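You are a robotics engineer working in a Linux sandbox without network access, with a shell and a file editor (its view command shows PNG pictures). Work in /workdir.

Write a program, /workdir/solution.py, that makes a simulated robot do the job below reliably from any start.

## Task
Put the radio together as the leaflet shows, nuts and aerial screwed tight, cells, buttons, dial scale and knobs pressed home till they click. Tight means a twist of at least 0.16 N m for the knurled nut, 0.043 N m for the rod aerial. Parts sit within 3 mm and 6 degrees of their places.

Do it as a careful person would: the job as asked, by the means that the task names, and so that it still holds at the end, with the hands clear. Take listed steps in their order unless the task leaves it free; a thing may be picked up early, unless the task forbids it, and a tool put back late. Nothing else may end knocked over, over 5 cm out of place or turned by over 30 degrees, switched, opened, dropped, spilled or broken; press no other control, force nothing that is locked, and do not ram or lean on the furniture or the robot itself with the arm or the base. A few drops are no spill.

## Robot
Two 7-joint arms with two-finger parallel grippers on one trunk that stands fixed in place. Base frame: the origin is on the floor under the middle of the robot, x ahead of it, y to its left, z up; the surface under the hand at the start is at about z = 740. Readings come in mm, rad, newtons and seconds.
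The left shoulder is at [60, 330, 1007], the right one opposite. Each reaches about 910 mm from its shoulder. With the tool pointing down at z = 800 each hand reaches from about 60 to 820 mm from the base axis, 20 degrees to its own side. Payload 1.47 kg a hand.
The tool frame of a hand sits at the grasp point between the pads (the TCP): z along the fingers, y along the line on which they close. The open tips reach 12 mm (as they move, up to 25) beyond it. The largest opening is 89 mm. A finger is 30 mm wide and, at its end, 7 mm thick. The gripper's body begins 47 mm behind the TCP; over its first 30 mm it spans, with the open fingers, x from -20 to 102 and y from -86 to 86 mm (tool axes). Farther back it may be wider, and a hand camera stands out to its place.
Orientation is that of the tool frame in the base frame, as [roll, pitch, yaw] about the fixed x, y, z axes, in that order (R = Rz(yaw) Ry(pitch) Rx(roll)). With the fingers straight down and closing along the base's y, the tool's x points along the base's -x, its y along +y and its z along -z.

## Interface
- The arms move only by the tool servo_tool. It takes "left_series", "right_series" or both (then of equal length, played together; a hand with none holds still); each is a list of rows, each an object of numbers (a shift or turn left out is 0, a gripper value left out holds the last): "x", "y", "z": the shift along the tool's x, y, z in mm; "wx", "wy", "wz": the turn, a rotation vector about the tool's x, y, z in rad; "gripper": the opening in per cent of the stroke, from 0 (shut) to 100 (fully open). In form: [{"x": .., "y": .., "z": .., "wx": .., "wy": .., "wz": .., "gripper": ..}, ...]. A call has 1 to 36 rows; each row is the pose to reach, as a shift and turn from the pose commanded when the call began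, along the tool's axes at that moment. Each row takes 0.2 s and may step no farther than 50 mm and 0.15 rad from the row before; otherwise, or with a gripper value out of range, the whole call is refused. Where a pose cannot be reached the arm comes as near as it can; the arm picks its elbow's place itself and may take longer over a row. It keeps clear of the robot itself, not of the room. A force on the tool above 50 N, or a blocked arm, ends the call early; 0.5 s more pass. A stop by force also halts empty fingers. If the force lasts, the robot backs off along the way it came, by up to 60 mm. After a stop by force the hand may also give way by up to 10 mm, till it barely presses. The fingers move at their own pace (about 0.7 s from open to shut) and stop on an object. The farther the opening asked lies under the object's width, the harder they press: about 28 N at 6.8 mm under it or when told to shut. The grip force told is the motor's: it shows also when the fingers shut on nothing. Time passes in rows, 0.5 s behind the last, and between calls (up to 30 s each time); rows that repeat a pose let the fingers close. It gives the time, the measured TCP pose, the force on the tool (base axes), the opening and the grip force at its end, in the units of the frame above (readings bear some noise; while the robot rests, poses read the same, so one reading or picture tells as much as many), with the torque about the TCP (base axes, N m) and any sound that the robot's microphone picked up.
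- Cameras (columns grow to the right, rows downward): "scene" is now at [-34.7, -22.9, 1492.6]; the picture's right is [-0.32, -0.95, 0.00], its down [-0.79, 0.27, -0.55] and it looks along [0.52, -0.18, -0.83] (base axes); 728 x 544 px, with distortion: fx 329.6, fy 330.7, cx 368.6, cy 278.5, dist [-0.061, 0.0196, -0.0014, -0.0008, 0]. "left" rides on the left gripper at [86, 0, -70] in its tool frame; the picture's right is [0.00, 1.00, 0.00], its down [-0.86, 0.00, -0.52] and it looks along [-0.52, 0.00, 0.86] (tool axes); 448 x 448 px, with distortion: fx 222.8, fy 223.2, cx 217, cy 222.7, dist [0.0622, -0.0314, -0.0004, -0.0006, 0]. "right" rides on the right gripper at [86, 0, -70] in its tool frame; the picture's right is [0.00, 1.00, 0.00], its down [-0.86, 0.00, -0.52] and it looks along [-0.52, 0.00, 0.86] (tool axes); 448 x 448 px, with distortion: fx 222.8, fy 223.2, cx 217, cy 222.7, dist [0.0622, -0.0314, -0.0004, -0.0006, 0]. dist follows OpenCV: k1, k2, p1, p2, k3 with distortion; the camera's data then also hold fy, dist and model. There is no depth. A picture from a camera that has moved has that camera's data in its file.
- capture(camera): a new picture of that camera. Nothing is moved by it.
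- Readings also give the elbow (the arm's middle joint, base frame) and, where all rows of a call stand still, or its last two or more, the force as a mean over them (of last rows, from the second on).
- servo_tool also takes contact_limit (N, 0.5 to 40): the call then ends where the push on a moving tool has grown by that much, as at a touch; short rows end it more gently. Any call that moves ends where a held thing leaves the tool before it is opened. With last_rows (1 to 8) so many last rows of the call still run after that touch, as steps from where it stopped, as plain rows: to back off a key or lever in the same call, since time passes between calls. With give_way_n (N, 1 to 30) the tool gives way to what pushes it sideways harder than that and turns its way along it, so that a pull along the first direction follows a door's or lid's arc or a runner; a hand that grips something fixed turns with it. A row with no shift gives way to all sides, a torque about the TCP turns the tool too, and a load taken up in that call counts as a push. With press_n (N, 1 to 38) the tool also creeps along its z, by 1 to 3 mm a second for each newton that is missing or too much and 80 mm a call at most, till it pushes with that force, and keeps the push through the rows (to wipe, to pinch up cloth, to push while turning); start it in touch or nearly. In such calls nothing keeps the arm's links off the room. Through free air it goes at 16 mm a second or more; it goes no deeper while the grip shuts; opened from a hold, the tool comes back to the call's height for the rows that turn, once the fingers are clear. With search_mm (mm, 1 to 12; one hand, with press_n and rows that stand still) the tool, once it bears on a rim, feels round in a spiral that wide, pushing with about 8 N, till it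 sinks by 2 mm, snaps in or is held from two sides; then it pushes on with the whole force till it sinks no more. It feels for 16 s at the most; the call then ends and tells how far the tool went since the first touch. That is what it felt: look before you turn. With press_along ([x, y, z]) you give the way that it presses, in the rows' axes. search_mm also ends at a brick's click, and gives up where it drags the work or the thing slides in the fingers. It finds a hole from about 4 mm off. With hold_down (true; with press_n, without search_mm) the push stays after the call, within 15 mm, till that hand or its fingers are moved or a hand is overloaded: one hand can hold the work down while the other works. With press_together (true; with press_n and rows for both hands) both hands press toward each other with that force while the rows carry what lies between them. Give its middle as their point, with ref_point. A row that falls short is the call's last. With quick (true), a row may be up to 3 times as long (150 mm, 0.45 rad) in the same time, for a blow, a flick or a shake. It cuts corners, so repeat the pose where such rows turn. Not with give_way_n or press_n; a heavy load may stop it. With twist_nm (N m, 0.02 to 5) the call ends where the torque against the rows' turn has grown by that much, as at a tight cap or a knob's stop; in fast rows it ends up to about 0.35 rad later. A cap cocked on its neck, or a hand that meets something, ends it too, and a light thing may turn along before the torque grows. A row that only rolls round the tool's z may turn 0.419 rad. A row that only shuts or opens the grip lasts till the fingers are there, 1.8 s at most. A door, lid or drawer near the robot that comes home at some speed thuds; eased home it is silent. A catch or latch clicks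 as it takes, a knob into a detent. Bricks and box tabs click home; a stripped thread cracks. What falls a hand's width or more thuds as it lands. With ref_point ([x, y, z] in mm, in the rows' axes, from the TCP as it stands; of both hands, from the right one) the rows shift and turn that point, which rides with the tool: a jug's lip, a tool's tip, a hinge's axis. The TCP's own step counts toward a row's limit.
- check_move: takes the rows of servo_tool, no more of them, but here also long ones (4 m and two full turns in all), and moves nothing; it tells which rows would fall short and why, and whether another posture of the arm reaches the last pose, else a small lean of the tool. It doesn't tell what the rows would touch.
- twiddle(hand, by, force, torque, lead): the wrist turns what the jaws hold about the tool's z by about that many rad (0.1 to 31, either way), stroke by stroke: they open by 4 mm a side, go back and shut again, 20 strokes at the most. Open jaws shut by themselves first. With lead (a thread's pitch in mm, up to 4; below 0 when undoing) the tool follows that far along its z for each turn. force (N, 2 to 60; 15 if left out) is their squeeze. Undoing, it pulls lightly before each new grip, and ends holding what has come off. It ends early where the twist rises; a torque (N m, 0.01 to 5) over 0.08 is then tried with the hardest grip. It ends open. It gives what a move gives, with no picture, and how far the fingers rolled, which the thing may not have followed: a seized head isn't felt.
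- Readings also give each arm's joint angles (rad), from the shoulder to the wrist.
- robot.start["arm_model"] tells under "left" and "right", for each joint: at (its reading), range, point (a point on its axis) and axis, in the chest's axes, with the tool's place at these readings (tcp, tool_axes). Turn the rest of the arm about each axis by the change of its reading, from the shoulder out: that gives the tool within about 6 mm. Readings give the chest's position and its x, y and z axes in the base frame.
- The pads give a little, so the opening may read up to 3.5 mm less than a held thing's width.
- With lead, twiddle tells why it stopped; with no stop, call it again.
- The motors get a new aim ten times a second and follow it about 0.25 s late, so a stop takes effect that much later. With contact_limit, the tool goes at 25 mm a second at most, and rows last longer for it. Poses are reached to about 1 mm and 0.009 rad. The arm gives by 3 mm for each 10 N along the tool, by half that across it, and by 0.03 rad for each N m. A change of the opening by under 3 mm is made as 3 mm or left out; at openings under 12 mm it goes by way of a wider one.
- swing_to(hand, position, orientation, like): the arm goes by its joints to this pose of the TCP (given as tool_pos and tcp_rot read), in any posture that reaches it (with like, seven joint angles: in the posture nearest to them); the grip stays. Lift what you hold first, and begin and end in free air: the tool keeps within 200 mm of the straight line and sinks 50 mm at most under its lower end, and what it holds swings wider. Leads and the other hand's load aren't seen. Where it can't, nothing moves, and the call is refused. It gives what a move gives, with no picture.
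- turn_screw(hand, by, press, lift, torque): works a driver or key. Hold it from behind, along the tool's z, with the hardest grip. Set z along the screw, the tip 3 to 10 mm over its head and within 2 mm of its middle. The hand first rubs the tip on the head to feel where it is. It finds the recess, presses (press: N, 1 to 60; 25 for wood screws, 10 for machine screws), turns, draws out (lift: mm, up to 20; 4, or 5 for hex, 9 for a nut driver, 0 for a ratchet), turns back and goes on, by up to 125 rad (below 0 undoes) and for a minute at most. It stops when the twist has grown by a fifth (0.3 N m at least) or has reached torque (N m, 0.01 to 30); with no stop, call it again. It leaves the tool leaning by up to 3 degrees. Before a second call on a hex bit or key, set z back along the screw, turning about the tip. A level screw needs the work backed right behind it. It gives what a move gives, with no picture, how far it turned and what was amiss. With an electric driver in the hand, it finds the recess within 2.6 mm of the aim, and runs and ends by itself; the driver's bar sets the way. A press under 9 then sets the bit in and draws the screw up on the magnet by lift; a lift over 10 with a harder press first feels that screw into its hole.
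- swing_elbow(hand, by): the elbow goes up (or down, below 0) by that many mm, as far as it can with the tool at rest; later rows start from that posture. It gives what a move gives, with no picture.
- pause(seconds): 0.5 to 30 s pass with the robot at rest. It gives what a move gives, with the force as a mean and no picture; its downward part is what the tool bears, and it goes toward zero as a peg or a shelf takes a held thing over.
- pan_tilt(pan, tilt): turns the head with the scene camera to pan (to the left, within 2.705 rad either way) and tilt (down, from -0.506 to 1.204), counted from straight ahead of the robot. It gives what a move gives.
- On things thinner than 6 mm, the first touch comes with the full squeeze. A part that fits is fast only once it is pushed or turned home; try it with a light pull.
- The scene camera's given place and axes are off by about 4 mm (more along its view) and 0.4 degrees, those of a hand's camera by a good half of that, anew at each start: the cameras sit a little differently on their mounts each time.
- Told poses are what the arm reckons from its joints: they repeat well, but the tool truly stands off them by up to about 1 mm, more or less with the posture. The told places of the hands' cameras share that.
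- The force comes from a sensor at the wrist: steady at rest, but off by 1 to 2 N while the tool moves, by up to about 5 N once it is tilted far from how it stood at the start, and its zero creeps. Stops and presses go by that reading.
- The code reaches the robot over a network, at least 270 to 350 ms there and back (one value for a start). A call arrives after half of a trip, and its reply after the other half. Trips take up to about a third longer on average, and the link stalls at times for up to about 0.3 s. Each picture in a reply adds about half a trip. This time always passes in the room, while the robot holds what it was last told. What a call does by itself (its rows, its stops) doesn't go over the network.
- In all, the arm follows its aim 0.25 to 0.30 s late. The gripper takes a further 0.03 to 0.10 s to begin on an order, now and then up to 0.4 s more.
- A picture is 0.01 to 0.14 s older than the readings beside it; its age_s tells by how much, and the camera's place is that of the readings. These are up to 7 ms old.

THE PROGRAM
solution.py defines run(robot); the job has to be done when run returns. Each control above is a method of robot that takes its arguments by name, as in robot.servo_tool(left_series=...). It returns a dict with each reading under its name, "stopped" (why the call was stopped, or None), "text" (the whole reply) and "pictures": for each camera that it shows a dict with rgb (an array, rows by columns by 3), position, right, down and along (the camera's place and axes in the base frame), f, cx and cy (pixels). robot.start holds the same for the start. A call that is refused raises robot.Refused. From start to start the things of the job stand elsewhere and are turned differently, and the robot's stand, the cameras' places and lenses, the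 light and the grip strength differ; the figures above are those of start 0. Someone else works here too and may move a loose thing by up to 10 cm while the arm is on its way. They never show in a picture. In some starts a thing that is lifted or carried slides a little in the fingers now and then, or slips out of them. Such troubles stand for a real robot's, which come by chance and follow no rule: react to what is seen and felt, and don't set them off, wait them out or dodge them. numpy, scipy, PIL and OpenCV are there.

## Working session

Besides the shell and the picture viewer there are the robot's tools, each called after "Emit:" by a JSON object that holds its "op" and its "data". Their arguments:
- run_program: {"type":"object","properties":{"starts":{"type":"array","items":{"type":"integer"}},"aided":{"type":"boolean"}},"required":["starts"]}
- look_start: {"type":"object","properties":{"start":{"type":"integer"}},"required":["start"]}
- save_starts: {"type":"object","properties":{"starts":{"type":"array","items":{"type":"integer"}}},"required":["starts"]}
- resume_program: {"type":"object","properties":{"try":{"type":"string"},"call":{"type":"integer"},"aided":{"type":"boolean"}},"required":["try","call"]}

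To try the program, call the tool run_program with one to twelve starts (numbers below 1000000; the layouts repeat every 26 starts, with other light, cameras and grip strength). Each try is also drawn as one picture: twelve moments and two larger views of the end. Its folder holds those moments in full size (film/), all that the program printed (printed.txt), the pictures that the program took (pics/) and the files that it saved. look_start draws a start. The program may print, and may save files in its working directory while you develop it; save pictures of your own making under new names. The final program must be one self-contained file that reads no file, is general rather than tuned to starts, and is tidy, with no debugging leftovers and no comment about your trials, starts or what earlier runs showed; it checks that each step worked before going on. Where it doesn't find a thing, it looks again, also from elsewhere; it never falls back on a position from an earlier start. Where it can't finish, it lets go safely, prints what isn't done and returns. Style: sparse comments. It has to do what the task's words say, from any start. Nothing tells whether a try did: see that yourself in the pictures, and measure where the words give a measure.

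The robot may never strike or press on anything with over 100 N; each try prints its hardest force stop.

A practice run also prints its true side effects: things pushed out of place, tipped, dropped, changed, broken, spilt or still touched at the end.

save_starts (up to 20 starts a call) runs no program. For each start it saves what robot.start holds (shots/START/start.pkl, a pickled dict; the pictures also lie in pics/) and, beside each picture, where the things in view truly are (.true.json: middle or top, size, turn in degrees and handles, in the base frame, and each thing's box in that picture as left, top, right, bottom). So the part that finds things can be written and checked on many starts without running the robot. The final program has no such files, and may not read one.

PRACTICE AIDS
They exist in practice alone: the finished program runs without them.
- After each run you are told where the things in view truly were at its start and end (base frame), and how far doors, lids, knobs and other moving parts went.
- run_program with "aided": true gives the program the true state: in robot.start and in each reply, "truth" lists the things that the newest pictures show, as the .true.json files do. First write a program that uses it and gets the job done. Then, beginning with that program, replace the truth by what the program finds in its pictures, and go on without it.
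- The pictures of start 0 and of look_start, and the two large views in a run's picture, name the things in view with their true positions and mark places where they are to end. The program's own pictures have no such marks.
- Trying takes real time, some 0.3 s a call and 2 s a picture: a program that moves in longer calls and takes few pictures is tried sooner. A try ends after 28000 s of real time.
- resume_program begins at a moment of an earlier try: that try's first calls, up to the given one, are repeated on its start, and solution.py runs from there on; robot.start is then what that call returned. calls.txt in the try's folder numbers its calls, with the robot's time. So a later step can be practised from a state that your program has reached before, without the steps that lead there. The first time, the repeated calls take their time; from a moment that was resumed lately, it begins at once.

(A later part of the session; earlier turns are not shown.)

```bash
cd /workdir && cat src/70_hand.py src/80_steps.py
```

```text
# ---------------------------------------------------------------- hands

Hold = collections.namedtuple('Hold', 'cost hand tool part width opening')


def upward(tool):
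    """The way out of a grip that is closest to straight up."""
    return unit(Z - tool[:3, 1] * tool[2, 1])


class Hand(Arm):
    """An arm that knows the table: it keeps clear of things, looks at them and carries them."""

    def __init__(self, robot, side, world):
        self.world, self.held, self.grip, self.held_width, self.other = world, None, None, 0, None
        self.clicks, self.tare, self.askew = 0, np.zeros(3), False
        super().__init__(robot, side)
        self.park = tool_pose((300, 430, 1060), 20) if side == 'left' else tool_pose((330, -640, 1060), -30)

    def read(self, reply):
        super().read(reply)
        self.clicks += any(sound in str(reply.get('heard')) for sound in ('snap', 'click'))
        self.leant = 'leant on' in reply['text']
        if self.held:
            self.held.pose = self.tool @ self.grip
        return reply

    def solve(self, targets, near=None, slack=0.15):
        """As for an arm, without the postures in which the wrist or the forearm would meet something."""
        angles, strain = super().solve(targets, near, slack)
        _, axes, points = self.forward(angles)
        low = np.flatnonzero(np.isfinite(strain) & (points[:, 5, 2] < TABLE + 270))
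        for back, aside in ((0, -20), (0, 20), (80, 0), (160, 0)) if len(low) else ():
            room = self.world.distances(points[low, 5] - axes[low, 4] * back + axes[low, 5] * aside, self.world.besides(self.held))
            strain[low[room < 70 - 60 * slack]] = np.inf
        return angles, strain

    def body(self):
        return [Thing('hand', self.tool, shape) for shape in (fingers(round(max(self.width, 0))), WRIST)]

    def surroundings(self, *without):
        return self.world.besides(self.held, *without) + (self.other.body() if self.other.held else [])

    def clearance(self, poses, opening=None, ignore=(), limit=30.0):
        shapes = fingers(round(max(self.width, 0) if opening is None else opening)), WRIST
        points = [shape.face for shape in shapes] + [shape.corners for shape in shapes]
        if self.held and opening is None:
            points += [apply(self.grip, self.held.shape.face[:800]), apply(self.grip, self.held.shape.corners)]
        points, things = np.concatenate(points).astype(np.float32), self.surroundings(*ignore)
        for T in poses:
            if limit > -2:
                limit = self.world.clearance(apply(T, points), things, limit)
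        return limit

    def check_load(self, reply):
        if self.held and (self.width < self.held_width - max(1.0, min(4, self.held_width / 2)) or 'left the' in str(reply['stopped'])):
            self.call('pause', seconds=0.8)
            kind, self.held_width, self.askew = self.held.kind, self.width, self.width > 1
            self.held = self.held if self.askew else None
            raise Trouble(f'the {kind} has {"turned in" if self.askew else "slipped out of"} the {self.side} hand')

    def check(self, reply):
        """Whether a free move got to its end; raises where it met something or the load is gone."""
        self.check_load(reply)
        if reply['stopped'] and 'left the' not in reply['stopped']:
            raise Trouble(f'the {self.side} hand was stopped: {reply["stopped"]}')
        return not reply['stopped']

    def glide(self, *targets, step=30, opening=None):
        poses = [T for A, B in zip((self.aim, *targets), targets) for T in between(A, B, step, 0.12)]
        if not self.check(self.servo(poses, opening)):
            self.check(self.servo(between(self.aim, targets[-1], step, 0.12), opening))

    def approach(self, target, opening=None):
        """A straight move that feels its way where room gets short."""
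        poses = [self.aim, *between(self.aim, target)]
        room = [self.clearance([T], opening, limit=7) for T in poses]
        tight = next((k for k, free in enumerate(room) if free < room[0] - 2), None)
        if tight is None:
            return self.glide(target, step=35, opening=opening)
        print('  tight', np.round(room))  # dev
        self.glide(poses[tight - 1], opening=opening)
        if self.touch(target, 6) > 3:
            self.glide(poses[tight - 1])
            raise Trouble(f'the {self.side} hand met something on its way')

    def creep(self, target):
        """A short move, with the arm's lag made up for."""
        if gap(self.aim, target)[0] > 12:
            raise Trouble('the place has moved away under the hand')
        self.glide(target, step=3)
        miss = step_between(self.tool, target) * (1, 1, 0, 0, 0, 0)
        if np.linalg.norm(miss) > 0.55:
            self.glide(nudged(self.aim, 0.8 * miss))

    def open_to(self, opening):
        if abs(self.width - opening) > 1.5:
            self.servo([self.aim], opening)

    def posture(self, target):
        """Joint angles for a pose, near the present ones where that strains the arm no more than need be."""
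        (fresh, fresh_strain), (near, near_strain) = self.solve(target, None, 0.28), self.solve(target, self.joints, 0.28)
        if np.isinf(min(fresh_strain[0], near_strain[0])):
            raise Trouble(f'the {self.side} hand cannot reach {target[:3, 3].round()}')
        return near[0] if near_strain[0] < fresh_strain[0] + 0.5 else fresh[0]

    def raised(self, T, joints, height):
        """The pose lifted to a height and moved in or out as far as reach asks, with its joint angles."""
        if T[2, 3] >= height:
            return T, joints
        inward = (self.shoulder - T[:3, 3]) * (1, 1, 0)
        inward = unit(inward) * np.sign(np.linalg.norm(inward) - 450)
        poses = [shifted(T, Z * (height - T[2, 3]) + inward * d) for d in (0, 15, 30, 50, 80, 120)]
        angles, strain = self.solve(poses, joints)
        best = np.argmin(strain + 0.1 * np.arange(len(poses)))
        return poses[best], angles[best]

    def route(self, target, goal, height):
        """The poses and joint angles by which to swing to a target at a height, and the tool's path through them."""
        (A, start), (B, end) = stops = [self.raised(self.tool, self.joints, height), self.raised(target, goal, height)]
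        middle = self.forward((start + end)[None] / 2)[0][0]
        if np.linalg.norm((middle - (A + B) / 2)[:3, 3]) > 110:
            stops.insert(1, self.raised(middle, (start + end) / 2, height))
        angles = [np.linspace(a, b, 3 + int(np.abs(b - a).max() * 5 + gap(S, T)[0] / 25)) for (S, a), (T, b) in zip(stops, stops[1:])]
        return stops, self.forward(np.concatenate(angles))[0]

    def go(self, target):
        """Moves to a pose in free air, over whatever stands in the way."""
        goal = self.posture(target)
        if not self.other.held and np.linalg.norm(self.other.tool[:3, 3] - target[:3, 3]) < 500 and target is not self.park:
            self.other.rest()
        margin = min(12, self.clearance([self.tool, target]) - 1.5)
        if np.abs(goal - self.joints).max() < 0.5 and self.clearance(between(self.tool, target)) > margin:
            return self.approach(target)
        for height in range(870, 1100, 30):
            ((A, _), *stops), path = self.route(target, goal, height)
            B, free = stops[-1][0], self.clearance(path) > 22
            if free and self.clearance(between(self.tool, A, 15) + between(B, target, 15)) > margin:
                break
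        free or print('  UNFREE')  # dev
        if not free:
            stops, path = stops[-1:], []
        if A is not self.tool:
            self.approach(A)
        try:
            for T, joints in stops:
                self.check(self.swing(T, joints))
        except Refusal:
            self.glide(*path[1:-1], B)
        if B is not target:
            self.approach(target)

    def rest(self):
        if gap(self.tool, self.park)[0] > 20:
            self.go(self.park)

    def look(self, target=None):
        if target is not None:
            self.go(target)
        view = View(self, self.robot.capture(camera=self.side)['pictures'][self.side])
        self.tool = view.tool
        if self.held:
            self.held.pose = self.tool @ self.grip
        return view

    def viewpoints(self, point, distance, pitches, ignore):
        """Reachable poses with the point in the clear half of the picture, the handiest first, each with its line of sight."""
        poses = [tool_pose(point, a, p) @ pose(-MOUNT[:3, 3] - distance * unit(np.array([-0.38, 0, 1]))) for p in pitches for a in range(0, 360, 30)]
        angles, strain = self.solve(poses)
        cost = strain + 0.08 * np.abs(angles - self.joints).max(1)
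        for k in np.argsort(cost)[:np.isfinite(cost).sum()]:
            eye = (poses[k] @ MOUNT)[:3, 3]
            blocked = any(thing.shape.hides(apply(inv(thing.pose), [point]), apply(inv(thing.pose), eye))[0] for thing in self.world.besides(*ignore))
            if not blocked and self.clearance([poses[k]]) > 15:
                yield poses[k], unit(eye - point)

    def look_round(self, point, distance, count, ignore, pitches=(0, 25, 50)):
        """Yields a growing list of pictures of a point, each from another side."""
        views, sights = [], []
        for _ in range(count):
            options = self.viewpoints(point, distance, pitches, ignore)
            target, sight = next(((T, s) for T, s in options if all(s @ other < 0.91 for other in sights)), (None, Z))
            if target is not None or not views:
                views.append(self.look(target))
                sights.append(sight)
                yield views

    def best_hold(self, offers, near=None, suits=None, ignore=()):
        """The best of (cost, tool pose, part pose, width) that is in reach, has room for the fingers and has not failed twice, or None."""
        if not offers:
            return None
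        angles, strain = self.solve([offer[1] for offer in offers])
        costs = strain + [cost + (self.world.doubt * RANDOM.random() if near is None else min(sum(gap(near, tool)), 40) / 16) for cost, tool, _, _ in offers]
        failed = np.array([sum(np.less(gap(offer[1], T), (8, 18)).all() for T in self.world.failures) for offer in offers])
        costs += np.where(failed < 2, 2.0 * failed, np.inf)
        best, least = None, np.inf
        for k in np.argsort(costs)[:200]:
            if costs[k] >= least:
                break
            _, tool, part, width = offers[k]
            if suits and not suits(inv(tool) @ part, width):
                continue
            for play in (18, 10, 6):
                opening = min(width + play, STROKE)
                way = [shifted(tool, upward(tool) * d) for d in (6, 18, 36, 60)]
                room = self.clearance(way, opening, ignore, 2.5 * self.clearance([tool], opening, ignore, 1.2))
                cost = costs[k] + (18 - play) / 12 + (3 - room) / 2 + 8 * (room < 0.5)
                if room > -2 and cost < least and np.isfinite(self.solve(way[-1], angles[k])[1][0]):
                    best, least = Hold(cost, self, tool, part, width, opening), cost
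                if room > 2.5:
                    break
        return best

    def touch(self, target, force, step=5.0):
        """Moves slowly in a straight line till a touch; returns how far short of the target it ended.

        A stop that leaves no force on the tool counts only once the hand gets no farther."""
        way, self.tare, short = unit(target[:3, 3] - self.aim[:3, 3]), self.force, np.inf
        while True:
            reply = self.servo(between(self.aim, target, step), contact_limit=force)
            self.check_load(reply)
            before, short = short, (target[:3, 3] - self.tool[:3, 3]) @ way
            if self.leant:
                return np.inf
            if not reply['stopped'] or short < 2.5 or short > before - 1.5 or (self.tare - self.force) @ way > 1.5:
                return short

    def push_way(self):
        """The way to press for a plumb force, since the arm gives outward under load."""
        return unit(0.4 * unit((self.shoulder - self.aim[:3, 3]) * (1, 1, 0)) - Z)

    def bear_down(self, poses, force):
        return self.servo(poses, press_n=force, press_along=(self.push_way() @ self.aim[:3, :3]).tolist())

    def ease_off(self):
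        """Takes back a push, which outlasts its call."""
        for _ in range(4):
            if self.force[2] > 2.5:
                self.servo([shifted(self.aim, -(0.55 * self.force[2] + 1) * self.push_way())])

    def close_on(self, thing, hold):
        """Shuts the fingers, which centre and square the part between them."""
        self.servo([self.aim] * 2, 0)
        if not -3.5 < self.width - hold.width < 2.5:
            raise Trouble(f'the fingers found {self.width} mm, not the {thing.kind}')
        grip = inv(hold.tool) @ hold.part
        miss = step_between(np.eye(4), inv(self.tool) @ hold.tool) * (1, 0, 1, 0, 1, 0)
        self.held, self.grip, self.held_width = thing, nudged(np.eye(4), miss) @ grip, self.width
        thing.pose = self.tool @ self.grip

    def lift(self):
        """Lifts what the fingers have closed on, after a light pull where it might be fast to the radio."""
        start, up, thing = self.aim, upward(self.aim), self.held
        if self.world.ground(thing.middle, thing.kind) > ALOFT:
            self.glide(shifted(start, up * 4))
            print('  pull', self.tare[2] - self.force[2])  # dev
            if self.tare[2] - self.force[2] > (3.7 if thing.kind in ('cabinet', 'panel') else 2.4):
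                self.glide(start)
                self.let_go(self.width + 5)
                self.glide(shifted(start, up * 50))
                raise Stuck(f'the {thing.kind} is fast to the radio')
        self.glide(*(shifted(start, up * height) for height in (4, 12, 40)))

    def let_go(self, opening):
        self.held, self.askew = None, False
        self.servo([self.aim] * 2, opening)


# ---------------------------------------------------------------- the leaflet

def spins(axis, count):
    return [turn(axis, 360 * k / count) for k in range(count)]


def holding(tip, width, azimuths=(0, 180), pitches=(0,)):
    """Tool poses in a part's frame that put the fingertips at a point."""
    return [tool_pose(tip, a, p) @ pose((0, 0, -fingertip(width))) for a in azimuths for p in pitches]


SYMMETRY = {'transformer': [A @ B for A in spins(Z, 2) for B in (np.eye(4), pose(21.8 * Z) @ turn(X, 180))],
            'handle': spins(Z, 2), 'speaker': spins(Z, 4), 'cell': spins(X, 36),
            'rod': [A @ B for A in spins(Z, 2) for B in spins(X, 36)], **{kind: spins(Z, 24) for kind in ROUND}}
DIAMETERS = {'red button': 16, 'yellow button': 16, 'blue button': 16, 'volume knob': 22, 'tuning knob': 28}
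# Parts that are large enough for both hands at once: lying the wrong way, they are turned in the air.
PASSED = ('speaker', *BOARDS, 'handle', 'dial scale', 'aerial')

# Where a part can be pinched to move it about: the middle, the closing axis, the width and how deep the tips may go.
PINCHES = {
    'transformer': [((0, 0, 13), Y, 13, 7), ((0, 0, 13), X, 24, 7)],
    'speaker': [((0, 0, 17), turn(Z, a)[:3, 0], 26.2, 3.7) for a in (0, 22, 45, 67)] + [((0, -19, 1.3), X, 58, 7)],
    'amplifier': [((0, 0, z), X, 44, 7) for z in (14, 30, 52)] + [((0, 0, 35), Z, 70, 7)],
    'tuner': [((0, 0, z), X, 56, 7) for z in (12, 24, 44)] + [((0, 0, 30), Z, 60, 7)],
    'cell': [((0, 0, 0), Y, 25.2, 7), ((0, 0, 0), X, 49.6, 7)], 'rod': [((0, 0, 0), Y, 12.8, 2.4), ((39, 0, 0), Y, 10, 2.4)],
    'cabinet': [((x, s * 44.15, 80), Y, 3.7, 10) for s in SIDES for x in (0, -30, 30)] + [((s * 87.15, 0, 78), X, 3.7, 12) for s in SIDES],
    'panel': [((0, -28, 15.5), Y, 23.3, 5), ((0, -28, 15.5), X, 73.3, 5)],
    'handle': [((0, 0, 34), Y, 15.6, 7), ((68, 0, 2), Y, 16.2, 7), ((70, 0, 2), Z, 4, 6.5)],
    'nut': [((0, 0, 8.5), Y, 22, 5)], 'dial scale': [((0, 0, 1.75), X, 68, 3), ((0, 0, 1.75), Y, 18, 3)], 'aerial': [((0, 0, 27), Y, 9, 6)],
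    **{kind: [((0, 0, 7), Y, width, 5.5)] for kind, width in DIAMETERS.items()}}


class Step:
    """A part's place on the chassis or the panel, how it is held on the way there and how it is made fast.

    The part first meets the radio at the height 'entry' over its seat; the hand lets go 'short' of the seat.
    A part that hides the radio from the camera is first held 'back' by so much."""

    def __init__(self, kind, base, seat, width, holds, entry, finish='set', short=0, turns=(np.eye(4),), play=5, back=0):
        self.kind, self.base, self.seat, self.width, self.holds = kind, base, seat, width, holds
        self.entry, self.finish, self.short, self.turns, self.play, self.back = entry, finish, short, turns, play, back
        self.thing, self.turned, self.urged, self.done = None, 0, False, False


def leaflet_steps():
    speaker = pose((-38, -35.35, 40)) @ turn(X, -90)
    cap = lambda kind, x, y, z, entry: Step(kind, 'panel', pose((x, y, z)), DIAMETERS[kind], holding((0, 3 * np.sign(y), 5), DIAMETERS[kind], (90, 270)), entry, 'press', 3, play=3.5)
    return [
        Step('transformer', 'chassis', pose((-42, 1, 11)), 13, holding((-4, 0, 14.5), 13, (0,)), 4, play=4),
        Step('speaker', 'chassis', speaker, 58, [inv(speaker) @ T for T in holding((-38, -34, 46), 58, (90, 270))], 31),
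        Step('amplifier', 'chassis', pose((38, -3, 11)), 1.6, holding((0, 0, 54), 1.6), 26.5, play=7),
        Step('tuner', 'chassis', pose((40, -28, 11)), 1.6, holding((0, 0, 44), 1.6), 26.5, play=6),
        *(Step('cell', 'chassis', pose((x, 25, 23.6)), 25.2, holding((-x / 10, 0, -3), 25.2, {-53: (0,), 0: (0, 180), 53: (180,)}[x], (0, -9)), 51, 'press', 10, [turn(X, -14)], 4) for x in CELL_XS),
        Step('rod', 'chassis', pose((0, 25, 56.6)), 12.8, holding((0, 0, -2.4), 12.8), 9),
        Step('cabinet', 'chassis', pose((0, 0, 6)), 3.7, [T for s in SIDES for T in holding((0, s * 44.15, 72), 3.7, pitches=(0, 15, 30))], 107),
        Step('panel', 'chassis', pose((0, 0, 88.8)), 23.3, holding((0, -28, 10.7), 23.3), 19, back=75),
        Step('handle', 'panel', pose((0, 0, 9.2)), 15.6, holding((0, 0, 28), 15.6), 15),
        *(Step('nut', 'panel', pose((x, 0, 12.9)), 22, holding((0, 0, 5.5), 22, (0,)), 11.3, 'screw', 6, spins(Z, 12)) for x in STUD_XS),
        *(cap(kind, x, 29, 10.2, 6.3) for kind, x in zip(CAPS, STEM_XS)),
        Step('dial scale', 'panel', pose((0, -28, 19.3)), 68, holding((0, 0, -0.5), 68, (90, 270)), 4, 'press', 2.5),
        cap('volume knob', -60, -28, 10, 10), cap('tuning knob', 60, -28, 10, 10),
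        Step('aerial', 'panel', pose((44, 29, 11.3)), 9, holding((0, 0, 50), 9, (0,)), 7.7, 'screw', 5, spins(Z, 12))]


def leaning(tool):
    """Degrees by which a tool's fingers are off the plumb line."""
    return np.arccos(np.clip(-tool[2, 2], -1, 1)) / DEG


def grounded(thing, R):
    """The pose with these axes that puts a part's middle over the origin and its lowest point level with it."""
    return pose(-R @ thing.shape.middle * (1, 1, 0) - Z * (thing.shape.corners @ R[2]).min(), R)


def ways_down(thing, grip):
    """The ways to set a held part down, best upright, each with its cost, the part's pose when let go and its pose at rest."""
    tool, ways = inv(grip), []
    y, tips = tool[:3, 1], apply(tool, box(-15.2, 15.2, -9, 9, 20, 24.5))
    for up, lean in itertools.product(UPS[thing.kind], (0, -10, 10, -20, 20, -32, 32)):
        if abs(up @ y) < 0.45 and (abs(lean) <= 20 or thing.kind in CAPS and up is Z):
            rest = align(up, Z)
            R = align(rest @ rot(y * lean * DEG) @ unit(up - y * (up @ y)), Z) @ rest
            if -30 <= np.arctan2(R[2] @ tool[:3, 0], -R[2] @ tool[:3, 2]) / DEG <= 60:
                T = grounded(thing, R)
                drop = max(0, -apply(T, tips)[:, 2].min() + 0.5)
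                cost = (1 - up[2]) * (0.2 if thing.kind in PASSED else 6) + abs(lean) / 15 + drop / 1.5
                ways.append((cost, shifted(T, Z * drop), grounded(thing, rest)))
    return sorted(ways, key=lambda way: way[0])


def loose_offers(thing):
    """Ways to pick a part up as it lies, with the fingers' low corner just over the ground or, for a thin part, on it."""
    offers, ground = [], lowest(thing)
    for S, (middle, axis, width, depth), sign in itertools.product(SYMMETRY.get(thing.kind, [np.eye(4)]), PINCHES[thing.kind], SIDES):
        part = thing.pose @ S
        middle, y = apply(part, middle), sign * part[:3, :3] @ axis
        if abs(y[2]) > 0.45 or sign < 0 and thing.kind in ROUND or thing.kind in ROLLERS and axis is X and part[2, 2] < 0.99:
            continue
        down, thin = unit(y * y[2] - Z), middle[2] < ground + 3
        for (degrees, shift), reach in itertools.product([(0, 0), (0, 9), (0, -9)] + ([] if thin else [(20, 0), (35, 0), (50, 0), (-12, 0), (-25, 0)]), {depth, 2.4}):
            R, pitch = np.c_[np.cross(y, down), y, down] @ rot(Y * degrees * DEG), abs(degrees) * DEG
            height = middle[2] - ground - (-1.3 if thin else 1.4) - abs(y[2]) * (width / 2 + 7)
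            inside = min(reach, height / (np.cos(pitch) + np.sin(pitch)))
            aside = np.sign(degrees) * max(0, 15.2 - (height - inside * np.cos(pitch)) / np.sin(pitch)) if pitch else shift
            tool = pose(middle, R) @ pose((aside, 0, inside - fingertip(width)))
            ways = ways_down(thing, inv(tool) @ part) if inside > 0.5 else []
            if ways:
                lever = np.linalg.norm((middle - thing.middle)[:2])
                offers.append((ways[0][0] + pitch + abs(shift) / 12 + 3 * abs(y[2]) + max(0, 4 - inside) / 2 + (depth - reach) / 10 + lever / 25, tool, part, width))
    return offers


def meetings(step, seatings, grip, width):
    """The ways in which the right hand can join the left on a part: the cost, the hold and the part's symmetric turn."""
    left = apply(inv(grip), np.r_[WRIST.face, fingers(round(width + 16)).face[::2], fingers(round(width)).face[::2]])
    right = WRIST, fingers(round(step.width)), fingers(round(step.width + 18))
    return [(cost, hold, S) for cost, hold in seatings for S in SYMMETRY.get(step.kind, [np.eye(4)])[::1 + 2 * (step.kind in ROUND)]
            if all(shape.distance(apply(inv(S @ hold), left)).min() > 4 for shape in right)]
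```

```bash
cd /workdir && sed -n 1,330p src/90_job.py
```

```text
# ---------------------------------------------------------------- the job

SURVEY = {'right': [((460, -160, 990), 0), ((530, -160, 970), 31), ((680, -400, 970), 31), ((460, -400, 990), 0), ((460, -640, 990), 0), ((550, -640, 970), 31),
                    ((620, -520, 980), 5), ((620, -260, 980), 5)],
          'left': [((460, 200, 990), 0), ((570, 200, 970), 31), ((680, -20, 970), 31), ((460, -20, 990), 0)]}
ASIDES = ((-75, 0, -25), (-70, 0, -70), (0, 70, -40), (0, -70, -40), (-50, 0, -110), (0, 0, -60))
FLANKS = ((-45, 85, -10), (-45, -85, -10), (-45, 60, -50), (-45, -60, -50), (0, 70, -40), (0, -70, -40))
PROBES = ((0, 0), (1.2, 0), (-1.2, 0), (0, 1), (0, -1), (2.4, 0), (-2.4, 0), (1.2, 1.2), (-1.2, -1.2), (1.2, -1.2), (-1.2, 1.2))
TELLING = ('speaker', 'cabinet', 'panel', 'handle', 'dial scale')
LEEWAY = {'speaker': 6, 'amplifier': 9, 'tuner': 9, 'handle': 6, 'dial scale': 2, 'nut': 2.5, 'volume knob': 3.5, 'tuning knob': 3.5}
THREADS = {'nut': (1.0, 0.16), 'aerial': (0.8, 0.043)}
PRESS_SPOTS = {'speaker': (-38, -34), 'cabinet': (0, -44), 'panel': (0, -28)}
ATTEMPTS = 12
HEIGHTS = {'chassis': TABLE, 'panel': TABLE + 88.8}


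class Job:
    def __init__(self, robot):
        self.robot, self.world, self.steps = robot, World(), leaflet_steps()
        self.left, self.right = Hand(robot, 'left', self.world), Hand(robot, 'right', self.world)
        self.left.other, self.right.other = self.hands = self.right, self.left

    # ---- looking

    def overview(self):
        views = []
        for hand in self.hands:
            sway = RANDOM.uniform(-1, 1, 3) * (0, 90, 0) * (self.world.doubt > 0)
            targets = [tool_pose(point + sway, 0, pitch) for point, pitch in SURVEY[hand.side]]
            views += [hand.look(T) for T, strain in zip(targets, hand.solve(targets)[1]) if np.isfinite(strain)]
        return views

    def survey(self):
        world = self.world
        views = self.overview()
        world.measure_table(views)
        world.discover(world.things[:len(LARGE)], views)
        marks = [thing for thing in world.besides() if thing.kind in ('chassis', 'cabinet', 'panel', 'tray')]
        for thing in marks:
            thing.pose = levelled(thing.pose)
        for hand in self.hands:
            fit(marks, [view for view in views if view.arm is hand], (), (4, 3, 2, 1.5, 1.2), (3, 3, 0.01, 1e-4, 1e-4, 0.03), True)
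            print(hand.side, step_between(np.eye(4), hand.mount) * [1, 1, 1, 1e3, 1e3, 1e3])  # dev
        settle(world.first('leaflet'), views, marks)
        world.discover(world.things[len(LARGE):], views)
        for kind, home in HOMES.items():
            if world.first(kind).pose is None:
                world.first(kind).pose = world.first('tray').pose @ home
        print('survey', ' | '.join(f'{t.kind} {t.quality:.2f} ' + ('' if t.pose is None else str(t.middle.round().astype(int).tolist())) for t in world.things))  # dev

    def calibrate(self):
        """Finds how the right camera sits on its mount, from all round the chassis."""
        chassis = self.world.first('chassis')
        *_, views = self.right.look_round(chassis.middle - 30 * Z, 215, 4, [chassis], (0,))
        ways = [settle(Thing('chassis', chassis.pose @ S), views, self.world.besides(chassis)) for S in spins(Z, 2)]
        print('ways', [round(way.quality, 2) for way in ways])  # dev
        chassis.pose = max(ways, key=lambda way: way.quality).pose
        quality = fit([chassis], views, self.world.besides(chassis), (5, 4, 3, 2, 1.5, 1.5, 1.2, 1.2), (4, 4, 0.01, 1e-4, 1e-4, 0.03), True, 0.25)
        print('calibrate', len(views), quality, step_between(np.eye(4), self.right.mount) * [1, 1, 1, 1e3, 1e3, 1e3], chassis.pose[:3, 3], heading(chassis.pose[:3, 0]))  # dev
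        chassis.mounted, chassis.quality = True, GOOD

    def locate(self, thing, views, radius=40, point=None):
        """Whether the pictures show the thing within a radius of where it was, if need be on top of the radio."""
        before, point = thing.pose, thing.middle if point is None else point
        decks = [deck for deck, _ in self.world.decks(thing.kind) if deck.kind != 'tray']
        near = [deck for deck in decks if np.linalg.norm((deck.middle - point)[:2]) < radius + deck.shape.radius]
        best = 0
        for bare in ([[], near] if near else [[]])[::-1 if self.world.ground(point, thing.kind) > ALOFT else 1]:
            if best < 0.6:
                for view in views:
                    view.cover(self.world.besides(thing), bare)
                found, thing.pose = thing.pose, before
                if self.world.find(thing, views, around(point, radius + thing.shape.radius), max(GOOD, best + 0.03), 0.7):
                    best = thing.quality
                    print('  locate', thing.kind, True, round(thing.quality, 2), thing.middle, 'moved', thing.middle - point, 'tilt', round(leaning(thing.pose @ pose(R=DOWN)), 1), 'BARE' * bool(bare))  # dev
                else:
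                    thing.pose = found
        best or print('  locate', thing.kind, False)  # dev
        return best > 0

    def hand_at(self, point):
        return self.right if point[1] < 0 else self.left

    def look_near(self, thing, point, radius=150):
        """Whether the thing is seen near a point, from one side or another."""
        point = np.r_[point[:2], self.world.ground(point, thing.kind) + 10]
        return any(self.locate(thing, views, radius, point) for views in self.hand_at(point).look_round(point, 260, 3, self.world.besides()))

    def shake_out(self, hand, thing):
        """Opens a hand just over the table; returns whether the thing had lodged behind its shut fingers."""
        _, spot = self.free_spots(thing, {hand, self.right})[0]
        low = tool_pose(spot + Z * (fingertip(0) + 4))
        print('  shake out')  # dev
        hand.go(shifted(low, 25 * Z))
        hand.touch(low, 3)
        for opening in (20, 40):
            hand.let_go(opening)
        hand.glide(shifted(low, 50 * Z))
        return self.look_near(thing, spot)

    def hunt(self, thing, afresh=False):
        """Looks for a thing near where it was, then in the hands, then all over the table, then behind the large things."""
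        if not afresh and thing.pose is not None and self.look_near(thing, thing.middle):
            return
        if thing.kind in CAPS and any(self.shake_out(hand, thing) for hand in self.hands if hand.width < 1):
            return
        self.world.discover([thing], self.overview())
        if thing.pose is not None and (thing.quality > GOOD or self.look_near(thing, thing.middle)):
            return
        thing.pose = None
        if not any(self.look_near(thing, other.middle, 220) for other in self.world.besides() if other.kind in ('chassis', 'cabinet', 'tray')):
            raise Trouble(f'the {thing.kind} is nowhere to be seen')

    def sight_radio(self, base, views):
        """Fits the chassis or the panel, and moves all that is mounted along with it."""
        before, others, height = base.pose, self.world.besides(base), HEIGHTS[base.kind]

        def attempt(T):
            for _ in range(3):
                self.world.move_radio(base, levelled(T, height))
                seen = Thing(base.kind, base.pose, base.shape)
                quality = fit([seen], views, others, (5, 4, 3, 2, 1.5, 1.2), (3, 3, 0.3, 0.003, 0.003, 0.03), sway=0.05)[0]
                T = seen.pose
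                if np.abs(apply(T, base.shape.corners) - apply(base.pose, base.shape.corners)).max() < 2:
                    break
            return quality, T

        quality, T = attempt(before)
        for count, reach, swivel, enough in ((5, 8, 0.08, max(0.42, 0.8 * base.quality)), (24, 60, 0.5, 0.42 * (not base.quality))):
            if quality < enough:
                for view in views:
                    view.cover([thing for thing in others if not thing.mounted])
                spread = np.array([reach, reach, 0, 0, 0, swivel])
                starts = climb(base.shape, scatter(np.tile(levelled(before, height), (count, 1, 1)), base.shape, spread), views, 0.7 * spread, 10, 30, 500)
                quality, T = max([(quality + 0.02, T), *map(attempt, starts)], key=lambda find: find[0])
                print('  radio searched', round(quality, 2))  # dev
        base.quality = quality * (quality > 0.33)
        self.world.move_radio(base, T if base.quality else before)
        print('  radio', round(quality, 2), (step_between(before, base.pose) * [1, 1, 1, 1e3, 1e3, 1e3])[[0, 1, 2, 5]])  # dev
        if not base.quality:
            raise Trouble('the radio is not where it was')

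    def sight_load(self, hand, view):
        """Measures how the part sits in the fingers: as it was taken, slid down or, where its shape can tell, any other way."""
        thing, others, y = hand.held, self.world.besides(hand.held), view.tool[:3, 1]
        sight, down = thing.middle - view.pose[:3, 3], -upward(view.tool)

        def attempt(T, along, freedom, windows=(3, 2, 1.5, 1.2)):
            seen = Thing(thing.kind, T)
            return fit([seen], [view], others, windows, freedom, sway=0.02, axes=np.c_[np.cross(y, along), y, along])[0], seen.pose

        quality, T = attempt(thing.pose, unit(sight - y * (sight @ y)), (0.15, 0.15, 0.02, 0.002, 0.001, 0.002))
        note = f'kept {quality:.2f}'  # dev
        if thing.kind not in BOARDS:
            slid, U = max((attempt(shifted(thing.pose, down * by), down, (0.03, 0.15, 2, 0.002, 0.001, 0.002)) for by in (2.5, 5, 8, 11)), key=lambda find: find[0])
            if slid > quality + 0.1 and gap(U, thing.pose)[0] > 2.2:
                quality, T = slid, U
                note += f' SLID {quality:.2f}'  # dev
            free, U = attempt(T, down, (2, 0.3, 3, 0.01, 0.1, 0.01), (8, 6, 5, 4, 3, 2, 1.5, 1.2))
            shift = np.linalg.norm(apply(U - T, thing.shape.middle))
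            if free > quality + min(0.04 + 0.05 * shift + (thing.kind not in TELLING), 0.3):
                quality, T = free, U
                note += f' free {quality:.2f}'  # dev
        print('  load', note, step_between(hand.grip @ pose(thing.shape.middle), inv(view.tool) @ T @ pose(thing.shape.middle)) * [1, 1, 1, 1e3, 1e3, 1e3])  # dev
        thing.pose, hand.grip = T, inv(view.tool) @ T

    # ---- picking up

    def seatings(self, step):
        """For each of a step's holds that the right hand can use at the radio: its cost and the best turn of the part."""
        base, options = self.world.first('chassis').pose @ pose(Z * (HEIGHTS[step.base] - TABLE)), list(itertools.product(step.holds, step.turns))
        cost = sum(self.right.solve([base @ pose(Z * height) @ step.seat @ S @ hold for hold, S in options])[1] for height in (0, step.entry + 60)) / 2
        cost = cost.reshape(len(step.holds), -1)
        radio = [thing for thing in self.world.things if thing.mounted or thing is step.thing]
        room = [self.right.clearance([base @ step.seat @ step.turns[row.argmin()] @ hold], step.width, radio, 5) for hold, row in zip(step.holds, cost)]
        return [(row.min() + leaning(step.seat @ hold) / 15 + 5 - max(free, -5), hold) for hold, row, free in zip(step.holds, cost, room) if np.isfinite(row.min())]

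    def first_hold(self, step, T, seatings, near=None):
        """The best hold on a part lying at T from which it gets to its seat without being put down, or None."""
        parts = [T @ S for S in SYMMETRY.get(step.kind, [np.eye(4)])]
        offers = [(cost + leaning(part @ hold) / 15, part @ hold, part, step.width) for cost, hold in seatings for part in parts if leaning(part @ hold) < 40]
        if offers or step.kind not in PASSED:
            return self.right.best_hold(offers, near)
        return self.left.best_hold(loose_offers(Thing(step.kind, T)), near, functools.partial(meetings, step, seatings))

    def look_over(self, hand, thing, tool, way):
        """Pictures of a thing from the side and from where the fingers come at it, and how far off that is."""
        over = max(40, ((apply(thing.pose, thing.shape.corners) - apply(tool, Z * 24)) @ way).max() + 22)
        hover = shifted(tool, way * over) @ pose((-5, 0, -8))
        edge_on = thing.kind in BOARDS and abs(tool[:3, 1] @ thing.pose[:3, 1]) > 0.7
        asides = [hover @ pose(offset) for offset in (FLANKS if edge_on else ASIDES)]
        asides = [T for T, strain in zip(asides, hand.solve(asides)[1]) if np.isfinite(strain) and hand.clearance([T]) > 12]
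        return [hand.look(T) for T in (*asides[:1 + edge_on], hover)], over

    def grasp(self, thing, plan):
        """Closes on the thing with the hold that the plan gives once it has been seen from close by; returns the hand, or None if there is no hold."""
        hold, still = plan(None), False
        for _ in range(5):
            if hold is None:
                return None
            hand, tool, before = hold.hand, hold.tool, thing.middle
            hand.open_to(max(hold.opening, 30))
            views, over = self.look_over(hand, thing, tool, upward(tool))
            if not self.locate(thing, views) and not still:
                if not self.locate(thing, views[-1:], 120):
                    self.hunt(thing)
                hold, still = plan(None), np.linalg.norm(thing.middle - before) < 5
                continue
            hold, still = plan(tool), False
            if hold and hold.hand is hand and max(gap(hold.tool, tool)) < 25:
                break
        else:
            raise Trouble(f'the {thing.kind} does not stay in sight')
        above = shifted(hold.tool, upward(hold.tool) * (over - 12))
        try:
            hand.approach(above, hold.opening)
            if hand.leant or hand.touch(hold.tool, 5) > 2.5 + 1.5 * self.world.doubt ** 2:
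                raise Trouble(f'the {hand.side} hand met something over the {thing.kind}')
            hand.close_on(thing, hold)
        except Trouble:
            self.world.failures.append(hold.tool)
            hand.open_to(hold.opening)
            hand.glide(above)
            raise
        return hand

    def loose_hold(self, thing, near=None, ignore=()):
        offers = loose_offers(thing)
        return min(filter(None, (hand.best_hold(offers, near, None, ignore) for hand in self.hands)), key=lambda hold: hold.cost, default=None)

    def fetch(self, step, ignore=()):
        """Carries a part that cannot be taken as it lies to a free spot where it can; returns whether a hand got at it."""
        thing = step.thing
        print('  fetch', thing.kind, len(ignore) * 'ANYHOW')  # dev
        hand = self.grasp(thing, lambda near: self.loose_hold(thing, near, ignore))
        if hand:
            hand.lift()
            self.set_down(hand)
        return bool(hand)

    def dig_out(self, step):
        """For a part that offers no hold: looks closer, moves a neighbour away or feels for it among the tray's racks."""
        thing = step.thing
        *_, views = self.hand_at(thing.middle).look_round(thing.middle, 160 + thing.shape.radius, 3, [thing])
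        if self.locate(thing, views) and self.fetch(step):
            return
        steps = [step for step in self.steps if step.thing in self.world.besides(thing) and not step.thing.mounted]
        gaps = [step.thing.shape.distance(apply(inv(step.thing.pose) @ thing.pose, thing.shape.corners)).min() for step in steps]
        if not any(self.fetch(steps[k]) for k in np.argsort(gaps) if gaps[k] < 25 + 15 * self.world.doubt) and not self.fetch(step, [self.world.first('tray')]):
            raise Trouble(f'no hand can get at the {thing.kind}')

    def make_room(self, step):
        """Moves a part out of the way early where the finished radio would box it in."""
        chassis, thing = self.world.first('chassis'), step.thing
        if thing.pose is None or chassis.shape.distance(apply(inv(chassis.pose), [thing.middle]))[0] > 120 + thing.shape.radius:
            return
        now = self.loose_hold(thing)
        chassis.shape = shape_of('radio')
        later = self.loose_hold(thing)
        chassis.shape = shape_of('chassis')
        print('  room', thing.kind, now and round(now.cost, 1), later and round(later.cost, 1))  # dev
        if now and (not later or later.cost > now.cost + 2.5):
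            self.fetch(step)

    def free_spots(self, thing, hands):
        """Places on the table with their costs, roomy ones that the hands reach well first."""
        spots = np.array([(x, y, TABLE) for x in range(270, 710, 30) for y in range(-780, 300, 30)], float)
        cost = np.maximum(70 + thing.shape.radius - self.world.room(spots, thing), 0) / 15 + np.linalg.norm(spots[:, :2] - (400, -150), axis=1) / 300
        for hand in hands:
            cost += np.minimum(hand.solve([tool_pose(spot + 40 * Z) for spot in spots])[1], 20)
        return [(cost[k], spots[k]) for k in np.argsort(cost)]

    def set_down(self, hand):
        """Puts the held part on the table, if it can be so that the next grip takes it to its place."""
        thing = hand.held
        step = next(step for step in self.steps if step.thing is thing)
        seatings, ways = self.seatings(step), ways_down(thing, hand.grip)
        if not ways:
            return
        _, way, rest = ways[0]
        options = [(cost, pose(spot) @ yaw) for cost, spot in self.free_spots(thing, self.hands if thing.kind in PASSED else {hand, self.right})[:40] for yaw in spins(Z, 12)]
        costs = hand.solve([T @ way @ inv(hand.grip) for _, T in options])[1] + [cost for cost, _ in options]
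        if thing.kind in ROLLERS or thing.kind in ROUND and abs(rest[2, 2]) < 0.5:
            # It is not to roll toward the table's near edge.
            costs += [3 * abs((T @ rest)[0, 1]) for _, T in options]
        chosen, held = None, hand.held
        spots = (options[k][1] for k in np.argsort(costs)[:np.isfinite(costs).sum()])
        for spot in itertools.islice((T for T in spots if self.world.room(apply(T @ rest, thing.shape.face[:200]), thing).min() > 12), 40):
            if hand.clearance([shifted(spot @ way @ inv(hand.grip), Z * height) for height in (8, 30)], hand.width + 16, limit=6) > 4:
                chosen = spot if chosen is None else chosen
                hand.held, thing.pose = None, spot @ rest
                useful = self.first_hold(step, thing.pose, seatings)
                hand.held, thing.pose = held, hand.tool @ hand.grip
                if useful:
                    chosen = spot
                    break
        if chosen is None:
            raise Trouble(f'there is no room to put the {thing.kind} down')
        target = chosen @ way @ inv(hand.grip)
        hand.go(shifted(target, Z * 30))
        hand.glide(shifted(target, Z * 14))
        hand.touch(shifted(target, -1.0 * Z), 2.5, 2)
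        hand.let_go(hand.width + 16)
        thing.pose = chosen @ rest
        hand.glide(shifted(hand.aim, Z * (thing.shape.radius + 25)))

    def hand_over(self, step, seatings):
        """The left hand turns the part in the air, and the right one takes it from there."""
        left, right, thing = self.left, self.right, step.thing
        givers = [tool_pose((450, y, 960), azimuth, pitch) @ turn(Z, roll) @ pose(-apply(left.grip, thing.shape.middle))
                  for y in (-40, -160) for azimuth in range(-150, 1, 30) for pitch in (40, 60, 80, 95) for roll in (0, 90, 180, 270)]
        ways = meetings(step, seatings, left.grip, left.width)
        options = [(cost + strain, T, hold, S) for T, strain in zip(givers, left.solve(givers)[1]) if np.isfinite(strain)
                   for cost, hold, S in ways if leaning(T @ left.grip @ S @ hold) < 105]
        takers = [T @ left.grip @ S @ hold for _, T, hold, S in options]
        costs = [option[0] for option in options] + sum(right.solve([T @ pose(offset) for T in takers])[1] for offset in ((0, 0, 0), (-40, 0, -100))) / 2 if options else []
        if not np.isfinite(costs).any():
            raise Trouble(f'the hands cannot pass the {thing.kind} between them')
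        _, giver, hold, S = options[np.argmin(costs)]
        print('  meet', costs.min(), giver[:3, 3], giver[:3, 2], giver[:3, 0], takers[np.argmin(costs)][:3, [2, 0]].T.ravel())  # dev
        right.rest()
        left.go(giver)
        thing.pose, left.grip = thing.pose @ S, left.grip @ S
        right.open_to(step.width + 18)
        views, over = self.look_over(right, thing, thing.pose @ hold, -(thing.pose @ hold)[:3, 2])
        left.check_load(left.call('pause', seconds=0.5))
        before = thing.pose
        quality = fit([thing], views, left.body(), (10, 8, 6, 5, 4, 3, 2, 1.5, 1.2), (4, 4, 4, 0.05, 0.05, 0.05))[0]
        print('  passed', quality, step_between(before, thing.pose) * [1, 1, 1, 1e3, 1e3, 1e3])  # dev
        if thing.kind in BOARDS:
```

```bash
cd /workdir && sed -n 331,620p src/90_job.py
```

```text
            thing.pose = board_way(thing, views, thing.pose)
            if gap(thing.pose, before)[1] > 90:
                left.grip = inv(left.tool) @ thing.pose
                right.rest()
                raise Trouble(f'the {thing.kind} is held at the wrong end')
        taken = Hold(0, right, thing.pose @ hold, thing.pose, step.width, step.width + 18)
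        right.glide(taken.tool @ pose((12 - over) * Z))
        try:
            if right.touch(taken.tool, 5) > 2.5:
                raise Trouble(f'the right hand met something on the way to the {thing.kind}')
            right.close_on(thing, taken)
        except Trouble:
            right.open_to(taken.opening)
            right.glide(taken.tool @ pose(-over * Z))
            right.rest()
            raise
        left.let_go(left.width + 16)
        left.glide(left.aim @ pose(-60 * Z))
        left.rest()
        thing.pose = right.tool @ right.grip

    def take(self, step):
        """Gets the step's part into the right hand."""
        thing, seatings = step.thing, self.seatings(step)
        if not seatings:
            raise Trouble(f'the place of the {thing.kind} is out of reach')
        for _ in range(6):
            if thing.pose is None:
                self.hunt(thing)
            if thing.kind == 'cabinet' and thing.pose[2, 2] > 0.9:
                self.check_front(thing)
            hand = self.grasp(thing, lambda near: self.first_hold(step, thing.pose, seatings, near))
            if hand:
                hand.lift()
                return self.hand_over(step, seatings) if hand is self.left else None
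            if not self.fetch(step):
                self.dig_out(step)
        raise Trouble(f'the {thing.kind} cannot be held as its place asks')

    # ---- putting in

    def place(self, step):
        """Lowers the held part into its place, trying beside the aim where it stops short; returns whether it is surely down."""
        hand, thing, base = self.right, step.thing, self.world.first(step.base)
        seats = [step.seat @ S for S in step.turns]
        seat = seats[np.argmin(hand.solve([base.pose @ T @ inv(hand.grip) for T in seats])[1])]

        def target(height):
            return base.pose @ pose(Z * height) @ seat @ inv(hand.grip)

        high = max(step.entry + 22, TABLE + 128 - apply(base.pose @ seat, thing.shape.corners)[:, 2].min())
        hand.go(target(high) @ pose(-step.back * X))
        view = hand.look()
        self.sight_load(hand, view)
        self.sight_radio(base, [view])
        hand.go(target(high - 5))
        over, weight = step.entry + 6, hand.force[2]
        if (short := hand.touch(target(over), 4)) > 2:
            if short > 9:
                raise Trouble(f'the {thing.kind} met something over its place')
            over += short + 6
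            hand.glide(target(over))
        for count, (dx, dy) in enumerate(PROBES):
            view = hand.look()
            self.sight_load(hand, view)
            if not step.back:
                self.sight_radio(base, [view])
            hand.creep(shifted(target(over - 3), hand.aim[:3, :3] @ (dx, dy, 0)))
            print('  at entry', dx, dy, step_between(target(over - 3), hand.tool) @ np.kron(np.eye(2), base.pose[:3, :3]) * [1, 1, 1, 1e3, 1e3, 1e3])  # dev
            short = hand.touch(shifted(hand.aim, Z * (step.short + 1.5 - over)), 5, 2) - 1.5
            print('  down', round(short, 1), step_between(target(step.short), hand.tool) @ np.kron(np.eye(2), base.pose[:3, :3]) * [1, 1, 1, 1e3, 1e3, 1e3], hand.force)  # dev
            if short < max(LEEWAY.get(thing.kind, 1.5), 0.35 * count):
                return short < 1.5
            stopped = hand.aim
            hand.glide(shifted(stopped, 3 * Z))
            if hand.force[2] < weight - 1.8 and short + step.short < step.entry:
                print('  jammed')  # dev
                hand.glide(stopped)
                return False
            hand.glide(shifted(stopped, Z * max(4, over - step.short - short)), step=5)
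        raise Trouble(f'the {thing.kind} does not go in')

    def check_front(self, thing):
        """Looks at one of the cabinet's long sides to tell its front from its back."""
        for target, sight in self.right.viewpoints(thing.middle, 220, (-15, 50), [thing]):
            if abs(sight @ thing.pose[:3, 1]) > 0.42:
                views = [self.right.look(target)]
                if self.locate(thing, views, 120) and facing(thing, views) > 0.03:
                    return
        raise Trouble(f'the front of the {thing.kind} cannot be made out')

    def release(self, step):
        hand = self.right
        hand.let_go(step.width + step.play)
        self.mount(step)
        way = upward(hand.aim) if step.kind != 'cell' else Z
        hand.glide(shifted(hand.aim, way * 8), shifted(hand.aim, way * max(30, TABLE + 150 - hand.aim[2, 3])), step=20)

    def mount(self, step):
        step.thing.pose, step.thing.mounted = self.world.first(step.base).pose @ step.seat, True

    def insert(self, step):
        """Puts the held part in and makes it fast; returns whether it is home."""
        clicks, down = self.right.clicks, self.place(step)
        step.turned, step.urged = 0, False
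        home = self.screw(step) if step.finish == 'screw' else down if step.finish == 'set' else self.right.clicks > clicks
        self.release(step)
        if not home and step.finish != 'screw':
            home = self.press(step)
        return home and (step.finish != 'set' or self.inspect(step))

    def urge(self, step):
        """Makes a part fast that already stands in its place; returns whether it is home."""
        step.urged = True
        if step.finish != 'screw':
            self.mount(step)
            return self.press(step)
        seatings = self.seatings(step)
        if not self.grasp(step.thing, lambda near: self.first_hold(step, step.thing.pose, seatings, near) if self.in_place(step) else None):
            return False
        home = self.screw(step)
        self.release(step)
        return home

    def in_place(self, step):
        """Whether the part, as last seen, is in its place or stands right over it."""
        if step.thing.pose is None or step.thing is self.right.held:
            return False
        seat = self.world.first(step.base).pose @ step.seat
        misses = [step_between(seat, step.thing.pose @ S) for S in SYMMETRY.get(step.kind, [np.eye(4)])]
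        return any(np.linalg.norm(miss[:2]) < 3.5 and miss[2] < step.entry + 2 and np.linalg.norm(miss[3:]) < 0.2 for miss in misses)

    def fit_part(self, step):
        there = self.in_place(step)
        try:
            if there and not step.urged:
                home = self.urge(step)
            else:
                if self.right.held is not step.thing:
                    self.take(step)
                home = self.insert(step)
        except Stuck:
            home = there
        if not home:
            raise Trouble(f'the {step.kind} is not home')
        self.mount(step)
        if step.kind == 'cabinet':
            self.world.close_up()

    def screw(self, step):
        """Runs the held part down its thread and tightens it; returns whether it took the twist."""
        hand, (lead, twist) = self.right, THREADS[step.kind]
        hand.held, stops = None, 0
        for _ in range(6):
            reply = hand.call('twiddle', hand='right', by=30, lead=lead, torque=twist)
            step.turned, stops = step.turned + abs(reply['fingers rolled']), stops + bool(reply['stopped'])
            if reply['stopped'] and (hand.width < step.width / 2 or step.turned > 28 or stops > 2):
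                break
        rest = np.median([hand.call('pause', seconds=0.5)['right_wrist_torque'][2] for _ in range(3)])
        hand.servo([hand.aim] * 3, 0)
        if hand.width < step.width / 2 or step.turned < 20:
            return False
        # Bearing down keeps the radio from turning along.
        for _ in range(12):
            felt = hand.bear_down([hand.aim @ turn(Z, angle) for angle in (0, 1.5, 3)], 9)['right_wrist_torque'][2] - rest
            print('  twist', round(felt, 3), round(step.turned, 1))  # dev
            if tight := felt > 1.2 * twist + 0.01:
                break
        hand.ease_off()
        return tight

    def press(self, step):
        """Presses on a part with shut fingers, harder and harder where it has to click; returns whether it went home."""
        hand, thing, base, clicks = self.right, step.thing, self.world.first(step.base), self.right.clicks
        hand.open_to(0)
        corners = apply(step.seat, thing.shape.corners)
        spot = np.r_[PRESS_SPOTS.get(step.kind, step.seat[:2, 3] * (0.9 if step.kind == 'cell' else 1, 1)), corners[:, 2].max()]
        targets = [base.pose @ T for T in holding(spot, 0, (0, 90, 180, 270))]
        costs = [gap(T, hand.tool)[1] / 90 - min(hand.clearance([T], ignore=[thing]), 4) for T in targets] + hand.solve(targets)[1]
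        costs += hand.solve([shifted(T, 80 * Z) for T in targets])[1]
        target = targets[np.argmin(costs)]
        above = shifted(target, Z * max(25, step.entry + 8, TABLE + 150 - target[2, 3]))
        hand.go(above)
        short = hand.touch(shifted(target, -2 * Z), 4) - 2
        print('  pressing from', short)  # dev
        for force in (16, 23, 30, 38) if step.finish == 'press' else (8,):
            if hand.clicks == clicks and -1.9 < short < step.entry:
                hand.bear_down([hand.aim] * 3, force)
                print('  pressed', force, hand.tool[2, 3] - target[2, 3], hand.force)  # dev
        home = hand.clicks > clicks if step.finish == 'press' else hand.tool[2, 3] < target[2, 3] + 2.5
        hand.ease_off()
        hand.glide(shifted(hand.aim, 8 * Z), above)
        return home

    def inspect(self, step):
        """Whether the part is seen in its place, from where the hand is or else from another side; a board shows only its faces."""
        hand, thing, base = self.right, step.thing, self.world.first(step.base)
        board = thing.kind in BOARDS
        sides = (T for T, sight in hand.viewpoints(thing.middle + 15 * Z, 170, (-15, 0, 50), [thing]) if not board or abs(sight @ base.pose[:3, 1]) > 0.42)
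        for target in itertools.islice(itertools.chain([] if board else [None], sides), 3):
            view = hand.look(target)
            self.sight_radio(base, [view])
            seen = Thing(thing.kind, thing.pose)
            quality = fit([seen], [view], self.world.besides(thing), (3, 2, 1.5, 1.2), (0.3, 0.3, 0.1, 0.01, 0.01, 0.005), sway=0.02)[0]
            view.cover([])  # dev
            print('  inspect', round(quality, 2), round(colour_fit(seen, [view])[0], 1), step_between(step.seat, inv(base.pose) @ seen.pose) * [1, 1, 1, 1e3, 1e3, 1e3])  # dev
            if quality > 0.3:
                return True
        return False

    # ---- the whole job

    def recover(self, step, attempt):
        """Gets back to a state from which a step can be tried again."""
        step.thing.mounted = False
        for hand in self.hands:
            if hand.held and (hand is self.left or hand.askew or hand.held is not step.thing or attempt % 2 == 0):
                hand.go(shifted(hand.aim, Z * max(10, TABLE + 180 - hand.aim[2, 3])))
                self.set_down(hand)
        base = self.world.first('panel' if self.world.first('panel').mounted else 'chassis')
        if not base.quality:
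            *_, views = self.right.look_round(base.middle, 300, 2, self.world.besides())
            self.sight_radio(base, views)
        if base.kind == step.base:
            step.thing.seat = base.pose @ step.seat
        if not self.right.held:
            self.hunt(step.thing, attempt % 4 == 0)

    def persist(self, action, step):
        self.world.failures.clear()
        for attempt in range(ATTEMPTS):
            self.world.doubt = min(attempt / 2, 2)
            try:
                if attempt:
                    self.recover(step, attempt)
                return action(step)
            except Trouble as trouble:
                print(f'{step.kind}: {trouble}')
        raise Trouble(f'the {step.kind} could not be fitted')

    def assign(self):
        """Gives each step a part of its kind, those near the chassis first."""
        chassis = self.world.first('chassis')
        things = sorted(self.world.things, key=lambda thing: np.inf if thing.pose is None else np.linalg.norm(thing.middle - chassis.middle))
        for step in self.steps:
            step.thing = next(thing for thing in things if thing.kind == step.kind)
            things.remove(step.thing)

    def prepare(self):
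        self.survey()
        self.calibrate()
        self.assign()
        for step in self.steps:
            if step.base == 'panel' or step.kind == 'panel':
                self.persist(self.make_room, step)

    def do(self, step):
        self.persist(self.fit_part, step)
        step.done = True

    def withdraw(self):
        """Puts down what the hands still hold and takes them out of the way."""
        for hand in self.hands:
            try:
                if hand.held:
                    self.set_down(hand)
                hand.rest()
            except Trouble as trouble:
                print(trouble)


def run(robot):
    job = Job(robot)
    try:
        job.prepare()
        for step in job.steps:
            job.do(step)
    except Trouble as trouble:
        print(trouble)
    job.withdraw()
    missing = [step.kind for step in job.steps if not step.done]
    print('Not done: ' + ', '.join(missing) if missing else 'The radio is put together.')
```

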